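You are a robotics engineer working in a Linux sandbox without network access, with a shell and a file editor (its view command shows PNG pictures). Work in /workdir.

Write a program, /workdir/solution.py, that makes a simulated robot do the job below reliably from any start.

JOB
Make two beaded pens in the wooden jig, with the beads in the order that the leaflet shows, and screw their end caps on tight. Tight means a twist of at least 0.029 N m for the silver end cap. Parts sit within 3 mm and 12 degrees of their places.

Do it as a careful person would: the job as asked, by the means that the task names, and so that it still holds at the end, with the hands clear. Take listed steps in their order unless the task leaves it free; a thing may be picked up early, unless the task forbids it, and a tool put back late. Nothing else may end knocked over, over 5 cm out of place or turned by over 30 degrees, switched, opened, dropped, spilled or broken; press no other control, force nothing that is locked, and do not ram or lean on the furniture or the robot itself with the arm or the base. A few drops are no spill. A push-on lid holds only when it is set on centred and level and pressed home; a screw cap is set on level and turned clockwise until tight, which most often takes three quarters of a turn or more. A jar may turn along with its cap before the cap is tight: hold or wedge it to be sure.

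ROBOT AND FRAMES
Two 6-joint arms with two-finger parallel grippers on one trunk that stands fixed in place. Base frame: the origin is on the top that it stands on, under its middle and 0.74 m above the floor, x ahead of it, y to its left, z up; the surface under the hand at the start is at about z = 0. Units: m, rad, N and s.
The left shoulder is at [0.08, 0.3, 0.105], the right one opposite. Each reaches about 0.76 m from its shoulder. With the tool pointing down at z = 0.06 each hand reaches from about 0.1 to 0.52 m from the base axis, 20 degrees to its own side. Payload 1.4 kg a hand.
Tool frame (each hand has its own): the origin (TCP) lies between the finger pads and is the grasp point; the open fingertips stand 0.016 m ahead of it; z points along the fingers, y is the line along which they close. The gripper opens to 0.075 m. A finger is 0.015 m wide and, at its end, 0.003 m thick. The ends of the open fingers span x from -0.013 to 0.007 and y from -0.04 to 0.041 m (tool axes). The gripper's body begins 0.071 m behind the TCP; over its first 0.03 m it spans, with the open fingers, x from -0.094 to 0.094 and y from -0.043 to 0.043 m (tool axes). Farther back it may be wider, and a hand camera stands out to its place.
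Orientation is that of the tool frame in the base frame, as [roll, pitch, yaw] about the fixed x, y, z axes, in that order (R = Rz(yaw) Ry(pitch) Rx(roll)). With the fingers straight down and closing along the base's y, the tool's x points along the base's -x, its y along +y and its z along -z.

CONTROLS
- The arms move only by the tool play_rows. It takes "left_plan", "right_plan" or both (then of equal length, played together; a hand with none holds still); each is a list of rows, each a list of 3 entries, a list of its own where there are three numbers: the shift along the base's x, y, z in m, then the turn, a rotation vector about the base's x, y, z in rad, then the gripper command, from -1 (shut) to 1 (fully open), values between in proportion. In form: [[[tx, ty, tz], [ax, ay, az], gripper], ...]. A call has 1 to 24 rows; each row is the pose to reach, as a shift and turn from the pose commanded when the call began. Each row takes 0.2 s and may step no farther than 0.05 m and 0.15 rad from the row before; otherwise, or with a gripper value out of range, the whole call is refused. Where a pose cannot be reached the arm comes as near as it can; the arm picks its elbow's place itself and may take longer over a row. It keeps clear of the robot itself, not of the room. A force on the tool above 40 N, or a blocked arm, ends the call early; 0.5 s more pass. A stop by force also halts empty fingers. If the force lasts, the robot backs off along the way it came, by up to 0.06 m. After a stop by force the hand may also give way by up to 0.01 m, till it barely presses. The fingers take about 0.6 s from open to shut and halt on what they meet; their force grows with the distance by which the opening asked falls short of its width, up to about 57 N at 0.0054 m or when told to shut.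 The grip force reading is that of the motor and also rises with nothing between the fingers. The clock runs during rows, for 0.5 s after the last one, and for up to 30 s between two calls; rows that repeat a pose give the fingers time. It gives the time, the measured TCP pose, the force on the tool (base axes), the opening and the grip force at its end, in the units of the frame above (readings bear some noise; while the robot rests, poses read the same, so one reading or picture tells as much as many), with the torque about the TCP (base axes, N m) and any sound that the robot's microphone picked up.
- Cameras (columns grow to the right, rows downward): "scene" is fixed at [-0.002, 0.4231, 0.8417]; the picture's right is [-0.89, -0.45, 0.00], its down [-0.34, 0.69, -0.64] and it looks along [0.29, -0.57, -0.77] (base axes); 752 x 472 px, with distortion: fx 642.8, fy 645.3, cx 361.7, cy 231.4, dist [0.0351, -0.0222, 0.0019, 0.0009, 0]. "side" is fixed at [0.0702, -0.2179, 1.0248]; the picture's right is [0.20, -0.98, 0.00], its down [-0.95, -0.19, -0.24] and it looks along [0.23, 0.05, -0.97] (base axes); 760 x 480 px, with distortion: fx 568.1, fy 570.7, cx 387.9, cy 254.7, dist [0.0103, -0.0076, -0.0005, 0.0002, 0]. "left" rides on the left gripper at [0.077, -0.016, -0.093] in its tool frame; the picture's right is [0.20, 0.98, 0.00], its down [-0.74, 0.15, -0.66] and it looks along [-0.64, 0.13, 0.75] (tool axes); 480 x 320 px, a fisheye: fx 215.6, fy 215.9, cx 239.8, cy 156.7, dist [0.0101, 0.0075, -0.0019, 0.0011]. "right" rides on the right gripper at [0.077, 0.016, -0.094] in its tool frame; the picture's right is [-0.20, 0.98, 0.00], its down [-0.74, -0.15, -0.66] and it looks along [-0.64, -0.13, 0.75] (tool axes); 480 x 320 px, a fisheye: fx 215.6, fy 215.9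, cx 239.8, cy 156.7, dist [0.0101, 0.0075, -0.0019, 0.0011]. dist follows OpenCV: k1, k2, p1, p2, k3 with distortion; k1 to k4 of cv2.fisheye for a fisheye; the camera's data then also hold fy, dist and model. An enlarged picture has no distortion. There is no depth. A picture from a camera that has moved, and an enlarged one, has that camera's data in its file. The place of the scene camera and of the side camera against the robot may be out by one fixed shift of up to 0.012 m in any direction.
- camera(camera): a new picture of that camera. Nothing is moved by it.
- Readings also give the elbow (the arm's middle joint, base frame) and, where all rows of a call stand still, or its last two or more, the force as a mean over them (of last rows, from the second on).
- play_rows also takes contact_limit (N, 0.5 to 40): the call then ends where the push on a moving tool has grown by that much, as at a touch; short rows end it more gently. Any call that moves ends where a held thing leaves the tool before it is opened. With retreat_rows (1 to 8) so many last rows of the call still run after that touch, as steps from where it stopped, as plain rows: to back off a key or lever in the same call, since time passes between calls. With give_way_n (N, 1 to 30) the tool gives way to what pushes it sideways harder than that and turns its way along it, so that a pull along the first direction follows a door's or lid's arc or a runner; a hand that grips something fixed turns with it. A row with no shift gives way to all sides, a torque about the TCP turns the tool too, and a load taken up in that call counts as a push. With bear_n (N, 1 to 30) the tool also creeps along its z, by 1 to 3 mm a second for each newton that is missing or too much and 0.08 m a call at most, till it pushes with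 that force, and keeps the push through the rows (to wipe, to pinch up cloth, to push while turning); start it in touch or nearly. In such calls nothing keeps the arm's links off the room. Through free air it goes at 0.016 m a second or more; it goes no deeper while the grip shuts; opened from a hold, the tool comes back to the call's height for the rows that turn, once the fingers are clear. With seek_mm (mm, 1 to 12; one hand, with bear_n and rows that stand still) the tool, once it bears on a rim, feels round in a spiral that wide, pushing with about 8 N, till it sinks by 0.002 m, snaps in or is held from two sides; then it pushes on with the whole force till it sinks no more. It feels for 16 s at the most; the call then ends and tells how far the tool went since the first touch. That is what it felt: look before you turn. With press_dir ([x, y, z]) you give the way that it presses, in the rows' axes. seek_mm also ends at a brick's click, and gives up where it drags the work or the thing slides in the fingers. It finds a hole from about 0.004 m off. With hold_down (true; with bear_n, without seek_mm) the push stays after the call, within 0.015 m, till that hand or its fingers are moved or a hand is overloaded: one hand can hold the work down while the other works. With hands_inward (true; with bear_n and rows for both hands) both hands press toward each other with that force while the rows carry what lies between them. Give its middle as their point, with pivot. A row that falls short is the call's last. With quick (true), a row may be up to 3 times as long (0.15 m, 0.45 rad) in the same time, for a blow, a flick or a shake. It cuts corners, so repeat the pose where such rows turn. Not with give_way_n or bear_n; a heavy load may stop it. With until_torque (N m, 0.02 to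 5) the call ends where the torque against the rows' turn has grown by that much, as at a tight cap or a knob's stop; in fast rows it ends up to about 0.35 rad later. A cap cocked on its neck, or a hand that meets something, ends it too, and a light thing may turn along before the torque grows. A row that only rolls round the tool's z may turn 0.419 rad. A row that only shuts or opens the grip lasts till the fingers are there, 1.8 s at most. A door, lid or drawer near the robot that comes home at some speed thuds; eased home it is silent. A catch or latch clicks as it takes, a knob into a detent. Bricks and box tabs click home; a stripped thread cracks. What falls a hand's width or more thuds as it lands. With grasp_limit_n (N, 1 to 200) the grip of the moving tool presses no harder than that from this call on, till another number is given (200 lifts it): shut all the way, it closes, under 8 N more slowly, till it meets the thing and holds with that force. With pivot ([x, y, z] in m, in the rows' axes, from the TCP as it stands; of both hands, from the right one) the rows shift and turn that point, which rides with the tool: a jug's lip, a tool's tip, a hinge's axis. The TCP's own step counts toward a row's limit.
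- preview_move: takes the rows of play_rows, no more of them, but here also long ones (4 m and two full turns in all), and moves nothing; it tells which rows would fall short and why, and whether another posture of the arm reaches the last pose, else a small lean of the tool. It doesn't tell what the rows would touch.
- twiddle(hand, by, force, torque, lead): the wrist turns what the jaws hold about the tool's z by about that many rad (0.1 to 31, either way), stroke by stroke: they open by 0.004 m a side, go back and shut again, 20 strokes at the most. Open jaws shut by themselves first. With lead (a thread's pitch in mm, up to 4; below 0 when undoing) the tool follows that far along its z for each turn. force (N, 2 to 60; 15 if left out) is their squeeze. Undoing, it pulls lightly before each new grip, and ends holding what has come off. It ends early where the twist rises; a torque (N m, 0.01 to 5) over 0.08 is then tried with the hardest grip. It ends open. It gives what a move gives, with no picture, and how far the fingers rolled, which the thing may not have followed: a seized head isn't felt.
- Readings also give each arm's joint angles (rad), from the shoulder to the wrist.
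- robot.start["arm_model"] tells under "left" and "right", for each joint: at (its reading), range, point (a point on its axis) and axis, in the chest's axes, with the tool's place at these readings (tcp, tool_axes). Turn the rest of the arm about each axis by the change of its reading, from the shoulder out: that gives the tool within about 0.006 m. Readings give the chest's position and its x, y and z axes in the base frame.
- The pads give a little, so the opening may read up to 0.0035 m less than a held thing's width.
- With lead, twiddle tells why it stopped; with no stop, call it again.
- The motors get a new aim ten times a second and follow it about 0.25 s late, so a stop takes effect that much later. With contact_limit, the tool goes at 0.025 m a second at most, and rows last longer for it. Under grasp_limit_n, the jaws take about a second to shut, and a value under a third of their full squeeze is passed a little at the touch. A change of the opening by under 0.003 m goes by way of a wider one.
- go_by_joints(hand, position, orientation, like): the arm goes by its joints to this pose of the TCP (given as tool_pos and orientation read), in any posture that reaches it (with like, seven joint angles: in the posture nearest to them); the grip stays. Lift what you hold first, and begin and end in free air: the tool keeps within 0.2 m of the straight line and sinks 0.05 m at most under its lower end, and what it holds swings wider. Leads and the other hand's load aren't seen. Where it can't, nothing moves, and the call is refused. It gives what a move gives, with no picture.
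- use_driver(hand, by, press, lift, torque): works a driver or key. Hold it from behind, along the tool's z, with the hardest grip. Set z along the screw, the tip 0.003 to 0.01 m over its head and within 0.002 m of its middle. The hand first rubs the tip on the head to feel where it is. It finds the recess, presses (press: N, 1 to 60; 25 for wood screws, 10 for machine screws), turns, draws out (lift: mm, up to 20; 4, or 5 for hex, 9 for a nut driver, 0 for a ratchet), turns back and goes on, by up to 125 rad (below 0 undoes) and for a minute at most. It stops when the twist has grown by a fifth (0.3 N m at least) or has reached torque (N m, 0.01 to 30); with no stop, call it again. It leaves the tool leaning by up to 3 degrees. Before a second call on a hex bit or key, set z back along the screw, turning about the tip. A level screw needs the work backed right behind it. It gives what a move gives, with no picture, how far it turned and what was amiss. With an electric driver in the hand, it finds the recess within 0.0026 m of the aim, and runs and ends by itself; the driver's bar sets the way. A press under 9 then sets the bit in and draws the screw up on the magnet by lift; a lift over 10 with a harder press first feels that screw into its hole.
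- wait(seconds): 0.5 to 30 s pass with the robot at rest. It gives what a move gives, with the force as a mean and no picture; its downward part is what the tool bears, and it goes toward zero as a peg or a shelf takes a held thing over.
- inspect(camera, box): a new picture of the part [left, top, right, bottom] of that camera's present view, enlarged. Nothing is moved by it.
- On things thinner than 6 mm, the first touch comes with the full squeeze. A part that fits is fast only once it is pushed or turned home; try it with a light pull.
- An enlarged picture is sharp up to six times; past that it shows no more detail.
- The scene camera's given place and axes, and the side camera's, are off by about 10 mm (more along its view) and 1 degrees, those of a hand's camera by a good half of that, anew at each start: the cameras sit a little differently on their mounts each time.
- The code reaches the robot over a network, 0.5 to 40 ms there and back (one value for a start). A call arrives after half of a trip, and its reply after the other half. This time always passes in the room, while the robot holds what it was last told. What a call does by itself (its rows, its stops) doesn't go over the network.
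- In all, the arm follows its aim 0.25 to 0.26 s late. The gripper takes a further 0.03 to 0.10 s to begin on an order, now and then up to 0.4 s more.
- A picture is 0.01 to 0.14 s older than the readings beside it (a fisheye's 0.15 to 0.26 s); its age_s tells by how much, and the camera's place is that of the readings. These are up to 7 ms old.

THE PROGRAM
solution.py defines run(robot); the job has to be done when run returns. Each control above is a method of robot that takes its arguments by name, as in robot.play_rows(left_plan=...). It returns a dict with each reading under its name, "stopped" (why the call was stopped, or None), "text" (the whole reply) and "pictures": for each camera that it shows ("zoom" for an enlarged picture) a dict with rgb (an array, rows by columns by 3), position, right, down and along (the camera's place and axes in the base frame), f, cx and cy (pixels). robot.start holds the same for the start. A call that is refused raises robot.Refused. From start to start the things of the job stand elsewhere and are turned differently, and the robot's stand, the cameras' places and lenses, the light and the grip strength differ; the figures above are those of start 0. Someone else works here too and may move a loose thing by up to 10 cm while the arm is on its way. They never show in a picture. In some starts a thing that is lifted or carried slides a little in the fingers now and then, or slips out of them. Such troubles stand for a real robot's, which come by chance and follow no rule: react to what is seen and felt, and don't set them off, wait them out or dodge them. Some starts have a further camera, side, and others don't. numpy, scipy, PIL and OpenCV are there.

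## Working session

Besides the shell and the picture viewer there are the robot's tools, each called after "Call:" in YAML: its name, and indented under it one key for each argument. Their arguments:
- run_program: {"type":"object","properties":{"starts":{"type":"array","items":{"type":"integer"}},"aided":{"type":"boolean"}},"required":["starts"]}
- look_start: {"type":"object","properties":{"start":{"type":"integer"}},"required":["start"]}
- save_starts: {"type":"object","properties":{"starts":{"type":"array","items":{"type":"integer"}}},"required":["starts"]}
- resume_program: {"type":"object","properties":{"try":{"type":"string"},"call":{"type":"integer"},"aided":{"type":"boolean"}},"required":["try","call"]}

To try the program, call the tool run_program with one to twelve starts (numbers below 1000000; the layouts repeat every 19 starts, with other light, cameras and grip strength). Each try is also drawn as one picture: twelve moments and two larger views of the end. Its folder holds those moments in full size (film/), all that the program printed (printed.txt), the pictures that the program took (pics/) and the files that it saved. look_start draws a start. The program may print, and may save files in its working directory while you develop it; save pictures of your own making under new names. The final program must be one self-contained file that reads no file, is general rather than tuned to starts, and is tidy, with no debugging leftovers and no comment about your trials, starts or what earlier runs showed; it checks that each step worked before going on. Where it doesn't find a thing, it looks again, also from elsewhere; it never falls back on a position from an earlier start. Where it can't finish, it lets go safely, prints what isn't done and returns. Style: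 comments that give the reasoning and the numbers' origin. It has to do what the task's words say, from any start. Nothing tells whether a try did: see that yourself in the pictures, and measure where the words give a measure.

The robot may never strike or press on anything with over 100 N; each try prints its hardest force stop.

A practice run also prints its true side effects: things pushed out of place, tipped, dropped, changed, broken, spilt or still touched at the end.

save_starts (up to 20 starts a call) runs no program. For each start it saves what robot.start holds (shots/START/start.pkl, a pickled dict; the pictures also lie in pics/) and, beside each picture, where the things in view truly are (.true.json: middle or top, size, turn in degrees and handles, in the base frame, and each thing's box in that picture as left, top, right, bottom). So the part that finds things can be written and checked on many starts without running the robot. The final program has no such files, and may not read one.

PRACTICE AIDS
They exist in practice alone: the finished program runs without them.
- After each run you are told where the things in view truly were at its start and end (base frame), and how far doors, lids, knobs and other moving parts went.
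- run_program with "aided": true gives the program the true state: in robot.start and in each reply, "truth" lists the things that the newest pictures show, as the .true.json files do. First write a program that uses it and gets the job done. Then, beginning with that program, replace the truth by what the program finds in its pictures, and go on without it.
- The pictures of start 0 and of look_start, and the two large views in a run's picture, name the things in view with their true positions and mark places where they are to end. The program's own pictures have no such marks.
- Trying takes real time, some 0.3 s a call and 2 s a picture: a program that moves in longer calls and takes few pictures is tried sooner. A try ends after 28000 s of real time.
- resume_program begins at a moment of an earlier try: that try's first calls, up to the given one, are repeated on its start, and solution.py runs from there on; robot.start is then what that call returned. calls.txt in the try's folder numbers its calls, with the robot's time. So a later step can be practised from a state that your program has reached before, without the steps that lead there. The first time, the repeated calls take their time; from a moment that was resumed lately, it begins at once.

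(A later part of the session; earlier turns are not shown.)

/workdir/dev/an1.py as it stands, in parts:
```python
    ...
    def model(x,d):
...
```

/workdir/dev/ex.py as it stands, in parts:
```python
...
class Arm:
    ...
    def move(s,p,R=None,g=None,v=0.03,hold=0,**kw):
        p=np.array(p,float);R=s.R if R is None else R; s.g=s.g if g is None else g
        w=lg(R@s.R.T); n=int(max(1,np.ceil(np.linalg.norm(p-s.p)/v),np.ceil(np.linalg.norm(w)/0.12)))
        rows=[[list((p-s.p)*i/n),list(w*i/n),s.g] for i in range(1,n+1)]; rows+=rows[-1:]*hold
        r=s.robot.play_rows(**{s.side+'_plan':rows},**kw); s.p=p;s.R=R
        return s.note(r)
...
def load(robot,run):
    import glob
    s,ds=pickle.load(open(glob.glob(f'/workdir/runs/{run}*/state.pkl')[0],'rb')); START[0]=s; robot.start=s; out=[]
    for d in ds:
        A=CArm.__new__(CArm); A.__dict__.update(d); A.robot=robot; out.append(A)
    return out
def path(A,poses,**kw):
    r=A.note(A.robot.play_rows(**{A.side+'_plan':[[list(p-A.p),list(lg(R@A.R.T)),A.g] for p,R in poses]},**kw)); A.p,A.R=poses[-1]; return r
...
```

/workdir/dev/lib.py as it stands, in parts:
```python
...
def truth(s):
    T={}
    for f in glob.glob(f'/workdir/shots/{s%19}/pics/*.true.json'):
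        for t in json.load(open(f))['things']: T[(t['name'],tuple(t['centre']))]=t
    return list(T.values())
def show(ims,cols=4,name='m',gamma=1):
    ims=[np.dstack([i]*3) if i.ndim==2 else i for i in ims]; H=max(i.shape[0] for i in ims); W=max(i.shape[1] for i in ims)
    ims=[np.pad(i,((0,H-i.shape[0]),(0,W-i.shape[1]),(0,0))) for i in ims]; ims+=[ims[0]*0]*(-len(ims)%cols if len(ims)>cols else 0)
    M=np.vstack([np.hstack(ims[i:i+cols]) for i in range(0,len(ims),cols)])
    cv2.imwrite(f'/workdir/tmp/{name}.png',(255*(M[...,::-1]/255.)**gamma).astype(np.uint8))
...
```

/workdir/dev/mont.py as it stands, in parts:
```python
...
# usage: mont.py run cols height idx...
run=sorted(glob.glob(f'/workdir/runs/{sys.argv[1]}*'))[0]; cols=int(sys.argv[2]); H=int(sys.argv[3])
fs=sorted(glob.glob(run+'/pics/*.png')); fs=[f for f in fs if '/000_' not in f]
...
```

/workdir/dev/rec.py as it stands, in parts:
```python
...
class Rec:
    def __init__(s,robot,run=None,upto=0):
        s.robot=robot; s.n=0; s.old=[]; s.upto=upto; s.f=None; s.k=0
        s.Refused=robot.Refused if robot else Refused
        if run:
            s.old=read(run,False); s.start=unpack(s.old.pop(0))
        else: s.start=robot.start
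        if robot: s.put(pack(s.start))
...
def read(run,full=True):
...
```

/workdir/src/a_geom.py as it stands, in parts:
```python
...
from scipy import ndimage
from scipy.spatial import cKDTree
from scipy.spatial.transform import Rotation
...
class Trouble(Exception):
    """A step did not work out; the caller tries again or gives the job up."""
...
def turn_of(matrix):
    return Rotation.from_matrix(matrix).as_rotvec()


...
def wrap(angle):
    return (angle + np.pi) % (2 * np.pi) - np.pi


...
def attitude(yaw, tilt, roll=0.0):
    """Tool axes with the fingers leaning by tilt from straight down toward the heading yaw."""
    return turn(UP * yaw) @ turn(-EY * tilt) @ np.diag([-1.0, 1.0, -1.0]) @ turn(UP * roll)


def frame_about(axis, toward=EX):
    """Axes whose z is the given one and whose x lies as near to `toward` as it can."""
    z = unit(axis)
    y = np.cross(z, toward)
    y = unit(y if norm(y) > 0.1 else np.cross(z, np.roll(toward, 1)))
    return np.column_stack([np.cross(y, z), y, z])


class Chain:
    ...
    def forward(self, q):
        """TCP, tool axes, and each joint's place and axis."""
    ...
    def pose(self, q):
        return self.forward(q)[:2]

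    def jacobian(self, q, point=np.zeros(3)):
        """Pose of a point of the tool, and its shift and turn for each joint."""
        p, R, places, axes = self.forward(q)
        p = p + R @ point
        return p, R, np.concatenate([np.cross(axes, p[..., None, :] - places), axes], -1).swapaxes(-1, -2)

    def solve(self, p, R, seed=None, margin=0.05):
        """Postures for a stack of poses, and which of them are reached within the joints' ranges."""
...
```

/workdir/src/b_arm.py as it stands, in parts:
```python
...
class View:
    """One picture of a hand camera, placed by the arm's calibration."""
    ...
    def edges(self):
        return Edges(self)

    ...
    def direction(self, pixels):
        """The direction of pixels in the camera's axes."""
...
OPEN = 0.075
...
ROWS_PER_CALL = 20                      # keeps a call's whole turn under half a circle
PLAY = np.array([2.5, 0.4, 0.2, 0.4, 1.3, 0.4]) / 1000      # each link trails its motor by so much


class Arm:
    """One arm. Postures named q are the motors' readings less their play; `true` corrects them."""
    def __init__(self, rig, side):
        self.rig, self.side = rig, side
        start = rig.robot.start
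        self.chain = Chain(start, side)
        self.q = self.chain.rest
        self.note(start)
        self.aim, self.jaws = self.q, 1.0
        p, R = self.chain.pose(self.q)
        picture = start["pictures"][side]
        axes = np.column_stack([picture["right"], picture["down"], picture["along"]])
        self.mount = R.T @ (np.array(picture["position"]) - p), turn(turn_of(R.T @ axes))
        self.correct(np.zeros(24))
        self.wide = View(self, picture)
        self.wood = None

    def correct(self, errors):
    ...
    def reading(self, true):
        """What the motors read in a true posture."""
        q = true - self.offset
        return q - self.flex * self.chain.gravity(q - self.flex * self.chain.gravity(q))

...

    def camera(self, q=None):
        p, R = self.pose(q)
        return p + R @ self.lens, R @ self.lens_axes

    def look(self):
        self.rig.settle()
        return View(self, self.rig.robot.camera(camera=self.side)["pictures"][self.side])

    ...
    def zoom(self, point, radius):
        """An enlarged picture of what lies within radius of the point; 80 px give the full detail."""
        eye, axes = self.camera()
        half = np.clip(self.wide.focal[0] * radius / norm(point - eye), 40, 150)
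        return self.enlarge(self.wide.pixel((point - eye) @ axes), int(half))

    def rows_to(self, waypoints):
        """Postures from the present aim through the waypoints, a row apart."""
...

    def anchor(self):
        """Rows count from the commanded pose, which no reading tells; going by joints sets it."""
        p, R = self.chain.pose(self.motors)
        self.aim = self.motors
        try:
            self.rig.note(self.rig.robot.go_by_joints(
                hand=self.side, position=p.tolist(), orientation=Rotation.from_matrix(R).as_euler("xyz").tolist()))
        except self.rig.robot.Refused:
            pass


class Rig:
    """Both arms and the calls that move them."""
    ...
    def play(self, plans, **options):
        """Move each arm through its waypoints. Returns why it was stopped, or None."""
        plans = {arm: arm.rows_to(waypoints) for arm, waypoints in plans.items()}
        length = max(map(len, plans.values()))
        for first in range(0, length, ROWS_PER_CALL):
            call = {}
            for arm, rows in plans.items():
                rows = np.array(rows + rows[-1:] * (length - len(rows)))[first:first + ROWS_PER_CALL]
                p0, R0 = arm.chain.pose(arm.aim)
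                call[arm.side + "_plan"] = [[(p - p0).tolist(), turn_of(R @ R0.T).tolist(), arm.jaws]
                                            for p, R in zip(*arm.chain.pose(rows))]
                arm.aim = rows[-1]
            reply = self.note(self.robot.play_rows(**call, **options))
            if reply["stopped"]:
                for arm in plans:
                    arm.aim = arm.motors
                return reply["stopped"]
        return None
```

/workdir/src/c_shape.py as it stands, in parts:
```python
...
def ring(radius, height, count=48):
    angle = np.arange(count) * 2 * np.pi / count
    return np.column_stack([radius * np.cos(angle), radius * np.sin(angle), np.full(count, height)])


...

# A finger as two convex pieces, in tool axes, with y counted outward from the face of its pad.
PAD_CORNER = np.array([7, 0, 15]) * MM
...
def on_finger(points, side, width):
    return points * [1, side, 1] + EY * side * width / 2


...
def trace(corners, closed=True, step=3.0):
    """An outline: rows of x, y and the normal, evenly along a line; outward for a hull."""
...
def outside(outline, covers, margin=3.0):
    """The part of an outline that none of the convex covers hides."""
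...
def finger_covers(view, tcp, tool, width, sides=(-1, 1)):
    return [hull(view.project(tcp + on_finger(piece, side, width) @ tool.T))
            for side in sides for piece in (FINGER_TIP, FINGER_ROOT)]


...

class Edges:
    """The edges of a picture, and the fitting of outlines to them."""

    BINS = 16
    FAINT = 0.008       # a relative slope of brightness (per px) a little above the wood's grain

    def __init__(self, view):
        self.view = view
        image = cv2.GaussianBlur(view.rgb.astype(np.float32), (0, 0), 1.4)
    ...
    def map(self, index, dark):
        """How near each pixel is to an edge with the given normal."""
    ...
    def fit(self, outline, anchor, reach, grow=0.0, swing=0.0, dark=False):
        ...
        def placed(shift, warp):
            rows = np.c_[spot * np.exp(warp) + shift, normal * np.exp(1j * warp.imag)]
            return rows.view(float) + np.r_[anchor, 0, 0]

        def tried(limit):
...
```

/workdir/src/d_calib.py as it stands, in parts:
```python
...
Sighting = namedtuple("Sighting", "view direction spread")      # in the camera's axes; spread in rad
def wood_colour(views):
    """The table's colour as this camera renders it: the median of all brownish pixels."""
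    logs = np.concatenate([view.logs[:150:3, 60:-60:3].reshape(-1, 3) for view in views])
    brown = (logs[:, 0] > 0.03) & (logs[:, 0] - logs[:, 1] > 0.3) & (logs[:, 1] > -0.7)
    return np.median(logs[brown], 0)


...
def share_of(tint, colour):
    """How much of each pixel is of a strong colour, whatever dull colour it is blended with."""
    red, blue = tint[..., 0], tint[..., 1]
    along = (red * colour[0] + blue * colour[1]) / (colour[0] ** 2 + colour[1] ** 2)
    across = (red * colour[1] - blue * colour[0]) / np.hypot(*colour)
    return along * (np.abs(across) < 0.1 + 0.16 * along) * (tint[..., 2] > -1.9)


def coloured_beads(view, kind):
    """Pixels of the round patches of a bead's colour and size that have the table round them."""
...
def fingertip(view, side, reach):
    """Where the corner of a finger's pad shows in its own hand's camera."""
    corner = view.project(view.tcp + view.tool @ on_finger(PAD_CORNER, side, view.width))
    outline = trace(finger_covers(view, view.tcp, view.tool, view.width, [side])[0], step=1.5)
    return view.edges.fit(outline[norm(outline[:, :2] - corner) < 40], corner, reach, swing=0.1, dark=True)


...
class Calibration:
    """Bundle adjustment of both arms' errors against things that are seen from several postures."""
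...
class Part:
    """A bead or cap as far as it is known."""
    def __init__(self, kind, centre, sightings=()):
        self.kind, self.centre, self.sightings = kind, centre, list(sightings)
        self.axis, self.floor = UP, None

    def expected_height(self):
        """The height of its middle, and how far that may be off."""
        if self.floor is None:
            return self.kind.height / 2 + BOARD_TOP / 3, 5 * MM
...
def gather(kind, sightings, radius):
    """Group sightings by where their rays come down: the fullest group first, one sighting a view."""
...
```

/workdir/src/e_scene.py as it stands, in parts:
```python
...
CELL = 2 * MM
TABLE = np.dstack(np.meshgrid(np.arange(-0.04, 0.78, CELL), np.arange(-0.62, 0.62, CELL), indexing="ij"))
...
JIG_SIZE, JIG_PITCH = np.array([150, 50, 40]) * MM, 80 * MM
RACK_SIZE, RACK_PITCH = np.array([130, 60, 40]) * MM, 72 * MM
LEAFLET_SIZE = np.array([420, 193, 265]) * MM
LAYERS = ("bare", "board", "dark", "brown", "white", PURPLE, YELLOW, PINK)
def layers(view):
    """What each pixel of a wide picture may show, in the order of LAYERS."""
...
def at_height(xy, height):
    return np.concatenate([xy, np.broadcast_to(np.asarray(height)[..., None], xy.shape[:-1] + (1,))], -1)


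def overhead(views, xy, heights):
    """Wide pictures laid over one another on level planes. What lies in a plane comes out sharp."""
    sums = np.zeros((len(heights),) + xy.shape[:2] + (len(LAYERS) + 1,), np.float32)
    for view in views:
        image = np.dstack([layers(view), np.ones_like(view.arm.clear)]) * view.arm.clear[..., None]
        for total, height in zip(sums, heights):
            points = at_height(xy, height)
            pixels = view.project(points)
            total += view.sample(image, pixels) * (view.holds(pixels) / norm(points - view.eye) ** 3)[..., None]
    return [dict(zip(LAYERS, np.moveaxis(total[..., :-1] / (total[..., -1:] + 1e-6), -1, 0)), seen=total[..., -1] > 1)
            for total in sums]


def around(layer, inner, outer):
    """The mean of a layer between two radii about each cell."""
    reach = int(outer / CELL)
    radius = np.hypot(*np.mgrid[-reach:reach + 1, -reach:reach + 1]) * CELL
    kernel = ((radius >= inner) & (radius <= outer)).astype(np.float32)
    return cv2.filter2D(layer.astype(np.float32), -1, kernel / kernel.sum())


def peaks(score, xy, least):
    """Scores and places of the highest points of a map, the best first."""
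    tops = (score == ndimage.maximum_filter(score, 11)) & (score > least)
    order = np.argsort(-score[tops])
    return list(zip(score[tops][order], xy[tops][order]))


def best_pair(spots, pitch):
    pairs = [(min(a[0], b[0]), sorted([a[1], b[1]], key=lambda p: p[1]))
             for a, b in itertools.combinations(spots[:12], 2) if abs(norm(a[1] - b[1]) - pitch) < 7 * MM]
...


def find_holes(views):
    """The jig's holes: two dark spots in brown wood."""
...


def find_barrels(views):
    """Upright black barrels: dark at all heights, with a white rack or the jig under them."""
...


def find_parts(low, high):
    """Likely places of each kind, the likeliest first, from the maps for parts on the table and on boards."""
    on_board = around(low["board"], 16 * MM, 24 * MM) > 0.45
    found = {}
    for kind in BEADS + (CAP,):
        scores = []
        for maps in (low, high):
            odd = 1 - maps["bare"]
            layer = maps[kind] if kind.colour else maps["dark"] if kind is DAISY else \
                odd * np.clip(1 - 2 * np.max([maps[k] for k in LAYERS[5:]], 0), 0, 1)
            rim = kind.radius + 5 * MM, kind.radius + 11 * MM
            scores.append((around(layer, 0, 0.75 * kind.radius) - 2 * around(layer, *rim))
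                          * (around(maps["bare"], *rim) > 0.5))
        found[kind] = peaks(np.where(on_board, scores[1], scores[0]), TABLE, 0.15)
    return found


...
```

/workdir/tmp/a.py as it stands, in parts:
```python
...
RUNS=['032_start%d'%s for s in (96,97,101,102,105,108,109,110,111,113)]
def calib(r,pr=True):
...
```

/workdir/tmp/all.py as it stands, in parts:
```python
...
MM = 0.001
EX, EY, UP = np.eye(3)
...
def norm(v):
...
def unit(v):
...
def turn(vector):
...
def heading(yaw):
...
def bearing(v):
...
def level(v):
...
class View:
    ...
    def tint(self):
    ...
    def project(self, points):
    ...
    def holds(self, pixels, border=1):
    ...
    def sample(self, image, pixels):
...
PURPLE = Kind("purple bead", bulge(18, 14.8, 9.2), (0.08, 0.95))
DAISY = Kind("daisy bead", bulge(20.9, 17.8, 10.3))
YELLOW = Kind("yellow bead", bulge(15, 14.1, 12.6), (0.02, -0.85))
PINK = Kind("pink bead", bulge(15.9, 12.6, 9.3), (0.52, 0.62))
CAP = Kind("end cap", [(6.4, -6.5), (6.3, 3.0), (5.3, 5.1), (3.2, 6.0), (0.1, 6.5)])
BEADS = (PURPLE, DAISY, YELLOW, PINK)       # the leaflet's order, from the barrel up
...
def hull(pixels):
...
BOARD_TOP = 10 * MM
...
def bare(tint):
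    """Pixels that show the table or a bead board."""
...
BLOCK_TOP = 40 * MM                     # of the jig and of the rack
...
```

```bash
cd /workdir
python3 - <<'E'
s=open('src/e_scene.py').read()
a=s.index('def overhead('); b=s.index('def around(')
s=s[:a]+'''def overhead(views, xy, heights, screens=()):
    """Wide pictures laid over one another on level planes. What lies in a plane comes out sharp.

    Screens are the points of big things: pixels that show them tell nothing of what lies behind.
    """
    sums = np.zeros((len(heights),) + xy.shape[:2] + (len(LAYERS) + 1,), np.float32)
    for view in views:
        clear = view.arm.clear.copy()
        for points in screens:
            points = points[unit(points - view.eye) @ view.axes[:, 2] > 0]
            if len(points):
                cv2.fillConvexPoly(clear, hull(view.project(points)).astype(int), 0)
        image = np.dstack([layers(view), np.ones_like(clear)]) * clear[..., None]
        for total, height in zip(sums, heights):
            points = at_height(xy, height)
            pixels = view.project(points)
            total += view.sample(image, pixels) * (view.holds(pixels) / norm(points - view.eye) ** 3)[..., None]
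    return [dict(zip(LAYERS, np.moveaxis(total[..., :-1] / (total[..., -1:] + 1e-6), -1, 0)), seen=total[..., -1] > 1)
            for total in sums]


'''+s[b:]
a=s.index('def find_parts(')
s=s[:a]+'''def find_parts(low, high, jig):
    """Likely places of each kind with their scores, from the maps for parts on the table and on boards."""
    on_board = around(low["board"], 16 * MM, 24 * MM) > 0.45
    found = {}
    for kind in BEADS + (CAP,):
        scores = []
        for maps in (low, high):
            odd = (1 - maps["bare"]) * maps["seen"]
            dull = odd * np.clip(1 - 2 * np.max([maps[k] for k in LAYERS[5:]], 0), 0, 1)
            layer = maps[kind] if kind.colour else np.minimum(dull, 2.5 * maps["dark"]) if kind is DAISY else dull
            rim = kind.radius + 2 * MM, kind.radius + 7 * MM
            score = around(layer, 0, 0.75 * kind.radius) - 2 * around(layer, *rim)
            if not kind.colour:
                # Much that is grey or black is a piece of something bigger.
                bulk = ndimage.grey_opening(odd, 4)
                score -= 0.25 * cv2.dilate(bulk, (np.abs(np.hypot(*np.mgrid[-9:10, -9:10]) - 8.5) < 1).astype(np.uint8))
            scores.append(score * (around(maps["bare"], *rim) > 0.4))
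        # The job's parts are laid out about the jig; farther off lie those of other jobs.
        score = np.where(on_board, scores[1], scores[0]) * np.clip(2.2 - 3.4 * norm(TABLE - jig[:2]), 0.3, 1)
        found[kind] = peaks(score, TABLE, 0.12)
    return found


def block(foot, yaw, size, step=4 * MM, ridge=False):
    """Points over the faces of a box that stands on the table, or of a tent with a ridge along its length."""
    x, y, z = np.meshgrid(*[np.linspace(-1, 1, int(length / step) + 2) for length in size])
    shell = np.max([np.abs(x), np.abs(y), z], 0) == 1
    x, y, z = x[shell], y[shell], (z[shell] + 1) / 2
    return level(foot) + (np.c_[x / 2, y / 2 * (1 - ridge * z), z] * size) @ turn(UP * yaw).T


def find_leaflet(views, jig):
    """The leaflet's points. Its foot is a straight edge of known length behind the jig, with table before it."""
    xy = TABLE[::2, ::2]
    table = overhead(views, xy, [0.0])[0]["bare"]
    middle = int(LEAFLET_SIZE[0] / 4 / CELL) + 10
    kernel = np.zeros((2 * middle + 1,) * 2, np.float32)
    kernel[middle - 4:middle, 10:-10], kernel[middle:middle + 4, 10:-10] = 1, -1
    kernel[middle:middle + 15, 5:10] = kernel[middle:middle + 15, -10:-5] = 1
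    kernel[middle:middle + 15, 10:15] = kernel[middle:middle + 15, -15:-10] = -1
    behind = (np.abs(xy[..., 0] - jig[0] - 0.17) < 0.13) & (np.abs(xy[..., 1] - jig[1]) < 0.35)
    tried = []
    for degrees in range(-30, 31):
        turned = cv2.warpAffine(kernel, cv2.getRotationMatrix2D((middle, middle), degrees, 1), kernel.shape)
        score = cv2.filter2D(table, -1, turned, borderType=cv2.BORDER_CONSTANT) * behind
        tried.append((score.max(), np.radians(degrees), *xy.reshape(-1, 2)[score.argmax()]))
    _, yaw, x, y = max(tried)
    return block([x, y, 0] + heading(yaw) * LEAFLET_SIZE[1] / 2, yaw + np.pi / 2, LEAFLET_SIZE, 8 * MM, ridge=True)


def find_clutter(views, low, known, screens):
    """Points on all else that stands on the table. A column ends where the table is seen through it."""
    xy, heights = TABLE[::2, ::2], np.r_[0.008:0.05:0.008, 0.06:0.13:0.015]
    known = cKDTree(level(np.concatenate(known))[:, :2]).query(xy, distance_upper_bound=15 * MM)[0] < 1
    points = [at_height(xy[ndimage.binary_opening(low["board"][::2, ::2] > 0.5)], BOARD_TOP)]
    solid = ndimage.binary_opening(low["seen"] & (low["bare"] < 0.25), np.ones((3, 3)))[::2, ::2] & ~known
    depth = ndimage.distance_transform_edt(solid) * 2 * CELL
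    for height, maps in zip(heights, overhead(views, xy, heights, screens)):
        # With no table behind it to tell its height, a thing is taken to be twice as high as it is wide.
        layer = solid & (maps["bare"] < 0.25) & (ndimage.maximum_filter(depth, 9) > height / 4)
        points.append(at_height(xy[solid & ~ndimage.binary_erosion(layer)], height))
        solid = layer
    walls = ndimage.binary_opening(solid, np.ones((15, 15)), border_value=1) & (xy[..., 0] > 0.45)
    points += [at_height(xy[walls & ~ndimage.binary_erosion(walls)], height) for height in np.r_[0.13:0.3:0.015]]
    return np.concatenate(points + [at_height(xy[solid], heights[-1])])
'''
open('src/e_scene.py','w').write(s)
E
cat > tmp/e.py <<'E'
import sys; sys.path.insert(0,'tmp')
from a import *
K={'pur':PURPLE,'bla':DAISY,'yel':YELLOW,'pin':PINK,'sil':CAP}
ims=[]
for r in RUNS:
    rig,V,W,P,FV,cal=calib(r,False); T=truth(int(r.split('start')[1])); t0=time.time()
    for a in rig.arms:
        m=np.any([bare(v.tint()) for v in W if v.arm is a],0).astype(np.uint8)
        a.clear=cv2.erode(cv2.morphologyEx(m,cv2.MORPH_OPEN,np.ones((5,5))),np.ones((5,5)),borderValue=0).astype(np.float32)
    H=find_holes(W); B=best_pair(find_barrels(W),RACK_PITCH); jig=np.r_[np.mean(H,0),0]; lf=find_leaflet(W,jig)
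    S=[lf[lf[:,2]>0.015][::7],block(jig,bearing(H[1]-H[0]),JIG_SIZE),block(np.r_[np.mean(B,0),0],bearing(B[1]-B[0]),RACK_SIZE)]
    low,high=overhead(W,TABLE,[0.007,0.017],S); F=find_parts(low,high,jig)
    C=find_clutter(W,low,[lf,*S[1:]]+[[[*p,0]] for k in F for s,p in F[k][:2]],S)
    print(int(r.split('start')[1])%19,'%.1fs'%(time.time()-t0),len(C),end='')
    def err(p,n): return min(norm(np.array(t['centre'][:2])-p) for t in T if t['name'].startswith(n) and 'rack' not in t['name'])*1000
    for n,k in K.items(): print('  ',n,*['%.2f'%(s) if err(p,n)<15 else '%.2f(%d,%d)'%(s,*p*1000) for s,p in F[k][:(4 if k is CAP else 3)]],end='')
    print()
    im=np.zeros(TABLE[::2,::2].shape[:2],np.float32); A=np.concatenate([C,lf,*S[1:]]); ij=np.clip(((A[:,:2]-TABLE[0,0])/0.004).round().astype(int),0,np.array(im.shape)-1); np.maximum.at(im,tuple(ij.T),A[:,2])
    ims.append(cv2.resize(cv2.applyColorMap(np.clip(im*2000,0,255).astype(np.uint8),cv2.COLORMAP_JET)[::-1,::-1,::-1],None,fx=1.5,fy=1.5,interpolation=cv2.INTER_NEAREST))
show(ims[:6],3)
E
python3 tmp/e.py
```

```text
1 7.6s 41135   pur 0.76 0.61   bla 0.87 0.71 0.25(320,478)   yel 0.59 0.57   pin 0.45 0.21   sil 0.60 0.53 0.39(274,290) 0.28(178,18)
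2 8.0s 38953   pur 0.76 0.30   bla 0.68 0.53 0.27(374,96)   yel 0.78 0.48   pin 0.80 0.61   sil 0.41 0.34 0.31(550,218) 0.29(306,86)
6 7.8s 34817   pur 0.77 0.67   bla 0.65 0.58 0.32(522,180)   yel 0.50 0.31   pin 0.71 0.30   sil 0.61 0.49(522,180) 0.47 0.35(230,-33)
7 7.1s 36027   pur 0.77 0.16   bla 0.73 0.63 0.30(372,48)   yel 0.76 0.70   pin 0.71 0.60   sil 0.53 0.53 0.33(458,-57) 0.32(412,-243)
10 7.2s 41297   pur 0.72 0.70   bla 0.70 0.60 0.26(156,342)   yel 0.60 0.44   pin 0.71 0.63   sil 0.56 0.47 0.26(174,-241) 0.18(310,210)
13 8.1s 45642   pur 0.65 0.63   bla 0.77 0.68 0.31(220,478)   yel 0.71 0.53   pin 0.73 0.62   sil 0.63 0.47 0.36(400,-137) 0.32(310,326)
14 7.1s 38767   pur 0.74   bla 0.74 0.62 0.40(318,278)   yel 0.78 0.58   pin 0.71 0.71   sil 0.64 0.52 0.39(208,-329) 0.25(490,-45)
15 7.1s 38163   pur 0.81 0.72   bla 0.85 0.76 0.28(268,380)   yel 0.61 0.55   pin 0.70 0.68   sil 0.58 0.48 0.39(278,298) 0.33(222,-309)
16 6.9s 40098   pur 0.71 0.56   bla 0.67 0.60 0.31(552,222)   yel 0.77 0.61   pin 0.59 0.23 0.17   sil 0.51 0.46 0.32(326,-337) 0.29(442,110)
18 6.3s 40711   pur 0.93 0.72   bla 0.81 0.47 0.24(318,478)   yel 0.49 0.38   pin 0.73 0.69   sil 0.49 0.40 0.33(466,314) 0.22(412,-91)
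```

View /workdir/tmp/m.png

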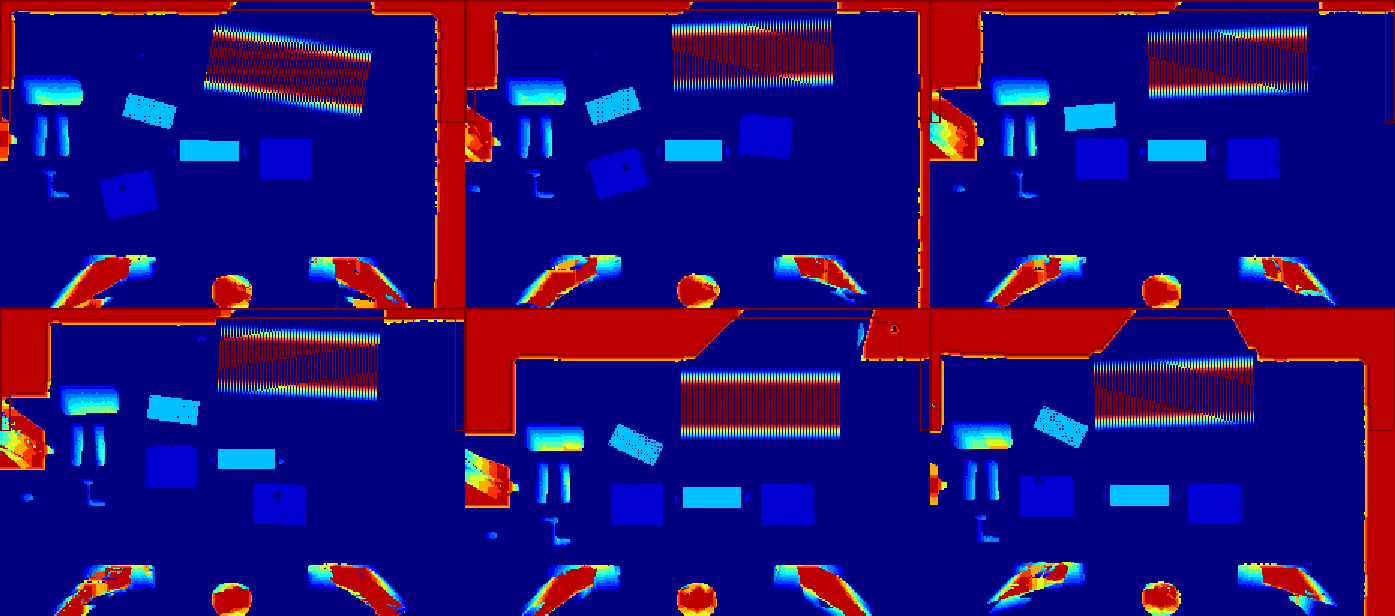

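```bash
cd /workdir; python3 - <<'E'
s=open('src/b_arm.py').read()
s=s.replace('''# each link trails its motor by so much
''','''# each link trails its motor by so much
FRICTION = np.array([4, 8, 5.5, 4.5, 4.5, 4.5]) / 1000      # and each motor its command
FEW_JOINTS = [list(c) for count in (1, 2, 3) for c in itertools.combinations(range(5), count)]
''')
s=s.replace('''        self.wood = None
''','''        self.lag = np.array([-FRICTION, FRICTION])
        self.wood = None        # the table's colour to this camera
        self.clear = None       # the pixels of its wide picture that the open hand leaves free
        self.grip = None
''')
s=s.replace('''    def camera(self, q=None):''','''    def postures(self, p, R, near=None):
        """Postures for a stack of true poses, and which of them can be taken."""
        true, reached = self.model.solve(p, R, None if near is None else self.true(near), margin=0.02)
        q = self.reading(true)
        return q, reached & (self.leeway(q) > 0.02)

    def leeway(self, q):
        return np.minimum(q - self.chain.low, self.chain.high - q).min(-1)

    def camera(self, q=None):''')
s=s.replace('''    def anchor(self):''','''    def follow(self, path, **options):
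        """Move through postures, each command led by as much as its joint will trail it."""
        path = np.asarray(path)
        step = np.diff(np.r_[[self.q], path], axis=0)
        lead = np.clip(step / 0.001, -1, 1) * (np.ptp(self.lag, axis=0) / 2 + PLAY) + self.lag.mean(0)
        return self.rig.play({self: path + lead}, **options)

    def line(self, goal, attitude=None, point=np.zeros(3), pace=12 * MM, **options):
        """Move a point of the tool straight to the goal, by about `pace` a row."""
        p, R = self.pose()
        start, swing = p + R @ point, np.zeros(3) if attitude is None else turn_of(attitude @ R.T)
        count = int(max(norm(goal - start) / pace, norm(swing) / 0.1)) + 1
        share = np.arange(1, count + 1)[:, None] / count
        axes = turn(share * swing) @ R
        return self.follow(self.postures(start + share * (goal - start) - axes @ point, axes, self.q)[0], **options)

    def shift(self, by, **options):
        return self.line(self.pose()[0] + by, **options)

    def step(self, change):
        """Turn some joints by a little; the others are commanded to the middle of their dead band."""
        before, moved = self.motors, change != 0
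        way = (change > 0).astype(int), np.arange(6)
        aim = np.where(moved, self.q + change + np.sign(change) * PLAY + self.lag[way], before + self.lag.mean(0))
        self.rig.play({self: [aim]})
        return aim - self.motors, self.motors - before

    def nudge(self, point, goal, across, upright, tries=7):
        """Bring a point of the tool to the goal within the given distances.

        A joint that is moved at all lands about 1.2 mrad off, so each step moves as few as will do.
        """
        unit_miss = np.array([across, across, upright, 0.03, 0.03, 0.03])
        for _ in range(tries):
            p, _, J = self.model.jacobian(self.true(self.q), point)
            miss, J = np.r_[goal - p, 0, 0, 0] / unit_miss, J / unit_miss[:, None]
            if norm(miss[:2]) < 1 and abs(miss[2]) < 1:
                return
            options = []
            for joints in FEW_JOINTS + [list(range(6))]:
                change = np.zeros(6)
                change[joints] = np.linalg.lstsq(J[:, joints], miss, rcond=None)[0]
                options.append((norm(miss - J @ change) ** 2 + (J[:3, joints] ** 2).sum() * 0.0012 ** 2, change))
            change = min(options, key=lambda option: option[0])[1]
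            trailed, crept = self.step(change)
            for j in range(6):
                if change[j]:
                    way = int(change[j] > 0)
                    self.lag[way, j] += 0.15 * (np.clip(trailed[j], -0.02, 0.02) - self.lag[way, j])
                elif abs(crept[j]) > 0.001:
                    self.lag[:, j] -= 0.15 * np.clip(crept[j], -0.01, 0.01)

    def dip(self, depth):
        """Lower the tool by the shoulder alone, which strays least. Returns how far it sank."""
        p, _, J = self.model.jacobian(self.true(self.q))
        self.step(np.eye(6)[1] * -depth / J[2, 1])
        return p[2] - self.pose()[0][2]

    def set_jaws(self, width):
        """Have the fingers go to this opening with the next move."""
        self.jaws = float(np.clip(2 * width / OPEN - 1, -1, 1))

    def open(self, width):
        self.set_jaws(width)
        self.rig.play({self: [self.aim]})

    def shut(self, force):
        self.jaws = -1.0
        self.rig.play({self: [self.aim]}, grasp_limit_n=force)

    def anchor(self):''')
s=s.replace('''                    arm.aim = arm.motors
''','''                    arm.anchor()
''')
open('src/b_arm.py','w').write(s)

s=open('src/a_geom.py').read()
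s=s.replace('from scipy.spatial import cKDTree','from scipy.sparse.csgraph import shortest_path\nfrom scipy.spatial import cKDTree')
open('src/a_geom.py','w').write(s)

s=open('src/c_shape.py').read()
s=s.replace('''# A finger as two''','''# A blank from its point up: a cone, a six-sided barrel 11 mm across the flats, and the rod for the beads.
SHOULDER, BARREL_TOP, PEN_LENGTH, ROD = 10.5 * MM, 88 * MM, 153 * MM, 1.5 * MM
BARREL, HOLE = 6.35 * MM, 6.8 * MM          # to the corners
SEAT = 5 * MM                               # the height of the point in the rack and in the jig

# A finger as two''')
s=s.replace('''class Edges:''','''def shaft_outline(view, low, high, ends=(False, False)):
    """The two sides of a prism between two rings of points, and those of its ends that are free."""
    rings = [view.project(points) for points in (low, high)]
    middles = [pixels.mean(0) for pixels in rings]
    outline = trace(hull(np.concatenate(rings)))
    along = outline[:, 2:] @ unit(middles[1] - middles[0])
    return outline[(np.abs(along) < 0.12) | (along < 0) & ends[0] | (along > 0) & ends[1]]


class Edges:''')
open('src/c_shape.py','w').write(s)

s=open('src/d_calib.py').read()
s=s.replace('''        self.axis, self.floor = UP, None
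''','''        self.axis, self.floor = UP, None

    def points(self):
        return self.centre + self.kind.body[::5] @ frame_about(self.axis).T
''')
open('src/d_calib.py','w').write(s)
E
cat > src/f_space.py <<'E'


# ---------------------------------------------------------------- keeping clear

# Balls that fill the hand: x, y, z and radius in the tool's axes; a finger's y counts outward from its pad.
FINGER_BALLS = np.array([(4, 1.5, 13, 3), (-2, 1.5, 13, 3), (3, 3, 4, 4.5), (-8, 2.5, 5, 4), (1, 5, -8, 7),
                         (-15, 3, -5, 6), (-3, 8, -23, 12), (-26, 6, -22, 11), (-8, 18, -45, 21), (-45, 8, -46, 16),
                         (-80, 10, -60, 16)]) * MM
HAND_BALLS = np.array([(-14, 24, -84, 28), (-14, -24, -84, 28), (-76, 24, -84, 28), (-76, -24, -84, 28),
                       (-44, 0, -115, 40), (-44, 0, -150, 40), (20, 8, -128, 17), (50, 12, -118, 17),
                       (80, 16, -97, 24)]) * MM
# Balls along the links: the shares of the shoulder, the elbow and the wrist's first two joints in each centre.
LINK_BALLS = np.array([(0.4, 0.6, 0, 0, 0.05), (0, 1, 0, 0, 0.075), (0, 0.75, 0.25, 0, 0.07), (0, 0.5, 0.5, 0, 0.06),
                       (0, 0.25, 0.75, 0, 0.055), (0, 0, 1, 0, 0.05), (0, 0, 0.5, 0.5, 0.048), (0, 0, 0, 1, 0.045)])
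TRUNK = np.concatenate([ring(0.055 if z < 0.1 else 0.03, z, 24) for z in np.arange(0.01, 0.7, 0.012)])
TUCKED = np.array([0, -0.5, 1.8, 1.4, 1.57, 0])     # the hand high and near its own shoulder


def balls(arm, q, width=None):
    """The balls that fill an arm and its load: centres for a stack of postures, and radii."""
    p, R, places, _ = arm.model.forward(arm.true(np.reshape(q, (-1, 6))))
    width = max(arm.width, (arm.jaws + 1) / 2 * OPEN) if width is None else width
    own = [np.c_[on_finger(FINGER_BALLS[:, :3], side, width), FINGER_BALLS[:, 3]] for side in (-1, 1)]
    own.append(HAND_BALLS * [1, np.sign(arm.lens[1]), 1, 1])
    own = np.concatenate(own + ([arm.grip.balls()] if arm.grip else []))
    return (np.concatenate([p[:, None] + own[:, :3] @ R.swapaxes(1, 2), LINK_BALLS[:, :4] @ places[:, 1:5]], 1),
            np.r_[own[:, 3], LINK_BALLS[:, 4]])


def gaps_between(centres, others, radii):
    """How far each centre is from the nearest of some balls."""
    squares = (centres ** 2).sum(-1)[..., None] - 2 * centres @ others.T + (others ** 2).sum(-1)
    return (np.sqrt(np.maximum(squares, 0)) - radii).min(-1)


class Space:
    """What the arms have to keep clear of, as clouds of points, and the ways round it."""

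    def __init__(self, rig):
        self.rig = rig
        self.fixed = cKDTree(TRUNK)
        self.things = []        # loose things, each with its points()

    def gaps(self, centres, spare=()):
        loose = [thing.points() for thing in self.things if thing not in spare]
        trees = [self.fixed] + [cKDTree(np.concatenate(loose))] * bool(loose) if loose else [self.fixed]
        return np.min([centres[..., 2]] + [tree.query(centres, distance_upper_bound=0.12)[0] for tree in trees], 0)

    def room(self, arm, q, width=None, spare=(), beside=None, wish=8 * MM):
        """For a stack of postures, the least gap and a cost that grows as gaps fall short of the wish.

        `beside` is the other arm's posture. Big balls wish for more, as the arm's errors grow with the lever.
        """
        centres, radii = balls(arm, q, width)
        gaps = self.gaps(centres, spare)
        if beside is not None:
            others, sizes = balls(self.rig.other(arm), beside)
            gaps = np.minimum(gaps, gaps_between(centres, others[0], sizes + 6 * MM))
        gaps -= radii
        return gaps.min(1), (np.maximum(1 - gaps / np.maximum(wish, np.minimum(radii, 25 * MM)), 0) ** 2).sum(1)

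    def route(self, arm, goal):
        """Postures on the way to the goal: the cheapest chain of straight joint moves over some high places."""
        ends = np.array([arm.q, goal])
        beside = self.rig.other(arm).q
        allowed = min(4 * MM, self.room(arm, ends, beside=beside)[0].min() - 2 * MM)

        def rate(legs):
            paths = [np.linspace(a, b, 3 + int(np.abs(b - a) @ [0.5, 0.5, 0.4, 0.3, 0.2, 0.12] / 0.025)) for a, b in legs]
            gap, cost = self.room(arm, np.concatenate(paths), beside=beside, wish=30 * MM)
            cuts = np.cumsum([0] + [len(path) for path in paths[:-1]])
            return np.minimum.reduceat(gap, cuts), np.add.reduceat(1 + cost, cuts)

        if rate([ends])[0][0] > 25 * MM:
            return [goal]
        nodes = list(ends) + [np.r_[swing, TUCKED[1:]] for swing in (arm.q[0], goal[0], 0.0)]
        for q in ends:
            p, R = arm.pose(q)
            inward = unit(level(arm.chain.base - p))
            offsets = np.array([0.05 * UP, 0.13 * UP, 0.22 * UP, 0.1 * UP + 0.08 * inward, 0.2 * UP + 0.14 * inward,
                                -0.08 * R[:, 2]])
            nodes += list(arm.postures(p + offsets, [R] * len(offsets), q)[0])
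        pairs = list(itertools.combinations(range(len(nodes)), 2))
        gap, cost = rate([(nodes[i], nodes[j]) for i, j in pairs])
        table = np.zeros((len(nodes),) * 2)
        table[tuple(np.transpose(pairs))] = cost * (gap > allowed)
        length, previous = shortest_path(table, directed=False, indices=1, return_predecessors=True)
        if np.isinf(length[0]):
            return None
        chain = [previous[0]]
        while chain[-1] != 1:
            chain.append(previous[chain[-1]])
        return [nodes[i] for i in chain]

    def travel(self, arm, goal, others_yield=True):
        """Take the arm to a posture; if need be the other arm makes way first."""
        other = self.rig.other(arm)
        blocked = gaps_between(balls(arm, goal)[0][0], balls(other, other.q)[0][0], balls(other, other.q)[1]) \
            < balls(arm, goal)[1] + 12 * MM
        way = None if blocked.any() else self.route(arm, goal)
        if way is None and others_yield:
            self.travel(other, TUCKED, others_yield=False)
            way = self.route(arm, goal)
        if way is None:
            raise Trouble(f"the {arm.side} arm finds no free way")
        # A pause at each corner keeps the lagging arm from cutting it.
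        stopped = arm.follow([q for q in way[:-1] for _ in range(2)] + way[-1:])
        if stopped or np.abs(arm.q - goal).max() > 0.06:
            raise Trouble(f"the {arm.side} arm was held up on its way ({stopped})")
E
cat > src/g_things.py <<'E'


# ---------------------------------------------------------------- the things of the job

class Pen:
    """A blank, by its point and its axes (x toward a corner of the barrel), and the parts on its rod."""

    def __init__(self, point, yaw):
        self.point, self.axes = point, turn(UP * yaw)
        self.parts, self.tight = [], False

    def along(self, length):
        return self.point + self.axes[:, 2] * length

    def filled(self):
        """How far from the point the free length of the rod begins."""
        return BARREL_TOP + sum(kind.height for kind in self.parts)

    def points(self):
        rings = [ring(BARREL if z < BARREL_TOP else DAISY.radius if z < self.filled() + 2 * MM else 3 * MM, z, 8)
                 for z in np.arange(0, max(PEN_LENGTH, self.filled()) + 2 * MM, 4 * MM)]
        return self.point + np.concatenate(rings) @ self.axes.T


class Rack:
    def __init__(self, middle, yaw):
        self.cloud = block(middle, yaw, RACK_SIZE)

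    def points(self):
        return self.cloud


class Grip:
    """A thing in a hand: its lowest point and its axes, both in the tool's axes."""

    def __init__(self, arm, kind, point, axes):
        p, R = arm.pose()
        self.arm, self.kind, self.point, self.axes = arm, kind, R.T @ (point - p), R.T @ axes
        self.width = arm.width

    def place(self):
        p, R = self.arm.pose()
        return p + R @ self.point, R @ self.axes

    def seen_at(self, point):
        p, R = self.arm.pose()
        self.point = R.T @ (point - p)

    def balls(self):
        rows = [(self.kind.height / 2, self.kind.radius)] if self.kind else \
            [(z, BARREL if z < BARREL_TOP else 4 * MM) for z in np.arange(6 * MM, PEN_LENGTH, 12 * MM)]
        return np.array([[*(self.point + self.axes[:, 2] * z), radius] for z, radius in rows])

    def covers(self, view):
        """What the fingers hide of it: from the side the near one does, their own camera looks between them."""
        p, R = self.arm.pose()
        side = (view.eye - p) @ R[:, 1]
        return finger_covers(view, p, R, self.arm.width, [np.sign(side)] * int(abs(side) > self.arm.width / 2))


def barrel_outline(view, point, axes, low, high, ends=(False, False)):
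    return shaft_outline(view, *(point + ring(BARREL, z, 6) @ axes.T for z in (low, high)), ends)


def rod_outline(view, top, axis, length, tip=True):
    axes = frame_about(axis)
    return shaft_outline(view, *(top + ring(ROD, z, 24) @ axes.T for z in (-length, 0)), (False, tip))


def cone_outline(view, point, axes):
    return shaft_outline(view, point + ring(1.2 * MM, 0) @ axes.T, point + ring(5 * MM, SHOULDER) @ axes.T)


def hole_outline(view, centre, yaw):
    return trace(hull(view.project(centre + ring(HOLE, 0, 6) @ turn(UP * yaw).T)), step=2.0)


def pixels_for(view, point, length):
    return view.focal[0] * length / norm(point - view.eye)


def range_by_size(view, outline_at, guess, reach, grow, **options):
    """Place a thing from one picture: its direction by its outline's shift, its distance by the outline's size."""
    for reach, grow in ((pixels_for(view, guess, reach), grow), (5, 0.04)):
        fit = view.edges.fit(outline_at(guess), view.project(guess), reach, grow, **options)
        guess = view.eye + view.ray(fit.pixel) * norm(guess - view.eye) / fit.scale
    return guess, fit.share


def has_colour(view, kind, centre):
    """Whether the middle of a part shows the colour of its kind."""
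    spots = np.concatenate([ring(r * kind.radius, 0, 24) for r in (0.25, 0.5, 0.7)]) @ view.axes.T
    tint = view.sample(view.tint(), view.project(centre + spots))
    if kind.colour:
        return np.median(share_of(tint, kind.colour)) > 0.55
    gaudy = max(np.median(share_of(tint, other.colour)) for other in BEADS if other.colour)
    return gaudy < 0.55 and (np.mean(tint[:, 2] < -1.0) > 0.4) == (kind is DAISY)


class Track:
    """A point of a thing, followed through the pictures of both hands.

    The two cameras disagree by some millimetres, but alike for two things that are close together,
    so the gap between two tracked points is true to a fraction of a millimetre.
    """

    def __init__(self, outline, rise=0.2, **options):
        self.outline, self.options, self.rise = outline, options, rise
        self.strays, self.fits = {}, []

    def find(self, views, guess, reach):
        """Across each view the outline tells the place far better than along the upright, which counts by `rise`."""
        rows, rays, self.fits = [], [], []
        for view in views:
            expected = guess + self.strays.get(view.arm, 0)
            self.fits.append(view.edges.fit(self.outline(view, expected), view.project(expected),
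                                            pixels_for(view, guess, reach), **self.options))
            rays.append(view.ray(self.fits[-1].pixel))
            across = unit(np.cross(rays[-1], UP))
            rows += [(normal, normal @ view.eye) for normal in (across, self.rise * np.cross(across, rays[-1]))]
        point = np.linalg.lstsq(*map(np.array, zip(*rows)), rcond=None)[0]
        for view, ray in zip(views, rays):
            self.strays[view.arm] = view.eye + ray * (ray @ (point - view.eye)) - point
        return point

    @property
    def share(self):
        return min(fit.share for fit in self.fits)

    def axis(self, views, point, axis):
        """The thing's long axis, from how its outline had to be turned in each view."""
        normals = []
        for view, fit in zip(views, self.fits):
            run = np.diff(view.project([point, point + 0.02 * axis]), axis=0)[0] @ [1, 1j] * np.exp(1j * fit.turn)
            normals.append(np.cross(view.ray(fit.pixel), view.ray(fit.pixel + [run.real, run.imag])))
        found = unit(np.cross(*normals))
        return found * np.sign(found @ axis)
E
cat > src/h_survey.py <<'E'


# ---------------------------------------------------------------- the survey

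# High postures that sweep the table between the arms, with the wrist rolled both ways to calibrate it.
SURVEY = np.array([(0, -0.45, 1.9, 1.48, 1.57, 0), (0.05, -0.25, 1.7, 1.48, 1.57, 1.0), (0, -0.05, 1.5, 1.47, 1.57, 0),
                   (0.25, 0, 1.47, 1.48, 1.6, -1.4), (0.3, 0.05, 1.2, 1.45, 1.57, 0), (0.75, 0.15, 1.3, 1.48, 1.85, 1.4),
                   (0.85, 0.1, 1.32, 1.45, 1.57, 0), (0.7, 0.1, 1.37, 1.48, 1.5, -1.6),
                   (1.2, -0.45, 1.9, 1.48, 1.57, -0.3), (0.6, -0.3, 1.75, 1.48, 1.57, 0)])
SWEEP = list(zip(SURVEY, SURVEY[[9, 8, 7, 6, 5, 4, 3, 2, 1, 0]]))       # one arm is out while the other is in


class Scene:
    """Where everything is, as far as the hand cameras have seen it."""

    def __init__(self, rig):
        self.rig, self.space, self.calibration = rig, Space(rig), Calibration(rig)
        self.holes, self.yaw = [], None     # the jig's two holes, and the heading of its long side
        self.pens = [None, None]            # what stands in them
        self.rack, self.blanks, self.parts = None, [], []
        self.boards = None

    def update(self):
        self.space.things = [thing for thing in [self.rack] + self.blanks + self.parts + self.pens if thing]

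    def first_survey(self):
        """Sweep the table, calibrate the arms by the coloured beads and the fingertips, and map it."""
        rig, arms = self.rig, self.rig.arms
        rig.play({arm: [np.r_[arm.q[0], SURVEY[2, 1:]]] for arm in arms})
        for arm in arms:
            arm.anchor()
        fingers = []
        for width, pictures in ((OPEN / 4, [(-1, 1)]), (OPEN, [(-1,), (1,)])):
            for arm in arms:
                arm.set_jaws(width)
            rig.play({arm: [SURVEY[0]] * 3 for arm in arms})
            for arm, sides in itertools.product(arms, pictures):
                p, R = arm.pose()
                view = arm.zoom(p + R @ [0, np.mean(sides) * arm.width / 2, 3 * MM], 0.02)
                fingers += [(view, side) for side in sides]
        views = []
        for postures in SWEEP:
            rig.play({arm: [q] for arm, q in zip(arms, postures)})
            views += [arm.look() for arm in arms]
        for arm in arms:
            own = [view for view in views if view.arm is arm]
            arm.wood = wood_colour(own)
            table = ndimage.binary_opening(np.any([bare(view.tint()) for view in own], 0), np.ones((5, 5)))
            arm.clear = ndimage.binary_erosion(table, np.ones((5, 5))).astype(np.float32)
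        self.calibrate(views, fingers)
        holes = find_holes(views)
        if not holes:
            raise Trouble("the jig is not to be seen")
        self.holes, self.yaw = [np.r_[hole, BLOCK_TOP] for hole in holes], bearing(holes[1] - holes[0])
        self.chart(views)

    def calibrate(self, views, fingers):
        """At first the rays to one bead scatter by centimetres, so grouping and fitting take turns, ever stricter."""
        sightings = {kind: bead_sightings(views, kind) for kind in BEADS if kind.colour}
        marks = []
        for radius, slack in ((0.04, 8), (0.015, 3), (0.008, 1), (0.008, 1)):
            fits = [fingertip(view, side, 20 if marks else 170) for view, side in fingers]
            self.calibration.tips = [(on_finger(PAD_CORNER, side, view.width), Sighting(view, view.direction(fit.pixel), 0.001))
                                     for (view, side), fit in zip(fingers, fits) if fit.share > 0.4]
            earlier, marks = marks, [part for kind in sightings for part in gather(kind, sightings[kind], radius)[:2]]
            if len(marks) < 3:
                raise Trouble("too few beads are in sight to calibrate the arms")
            for part in marks * (slack == 1):
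                height = min(earlier, key=lambda old: norm(old.centre - part.centre)).centre[2]
                part.floor = BOARD_TOP * (height - part.kind.height / 2 > BOARD_TOP / 2)
            self.calibration.solve(marks, slack)
            for view in views + [view for view, _ in fingers]:
                view.place()

    def chart(self, views):
        """Map all that is loose from a sweep's pictures."""
        jig = np.mean(self.holes, 0)
        leaflet, jig_points = find_leaflet(views, jig), block(jig, self.yaw, JIG_SIZE)
        barrels = find_barrels(views)
        pair = best_pair(barrels, RACK_PITCH)
        if pair:
            yaw = bearing(pair[1] - pair[0])
            self.rack = Rack(np.r_[np.mean(pair, 0), 0], yaw)
            self.blanks = [Pen(np.r_[spot, SEAT], yaw) for spot in pair]
        screens = [leaflet[leaflet[:, 2] > 0.015][::7], jig_points] + [self.rack.points()] * bool(self.rack)
        screens += [pen.points() for pen in self.pens if pen]
        low, high = overhead(views, TABLE, [7 * MM, 17 * MM], screens)
        self.boards = around(low["board"], 12 * MM, 22 * MM) > 0.5
        self.parts = []
        for kind, spots in find_parts(low, high, jig).items():
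            spots = [spot for _, spot in spots]
            if kind.colour:
                spots = [part.centre[:2] for part in gather(kind, bead_sightings(views, kind), 8 * MM)[:2]] + spots
            found = 0
            for spot in spots:
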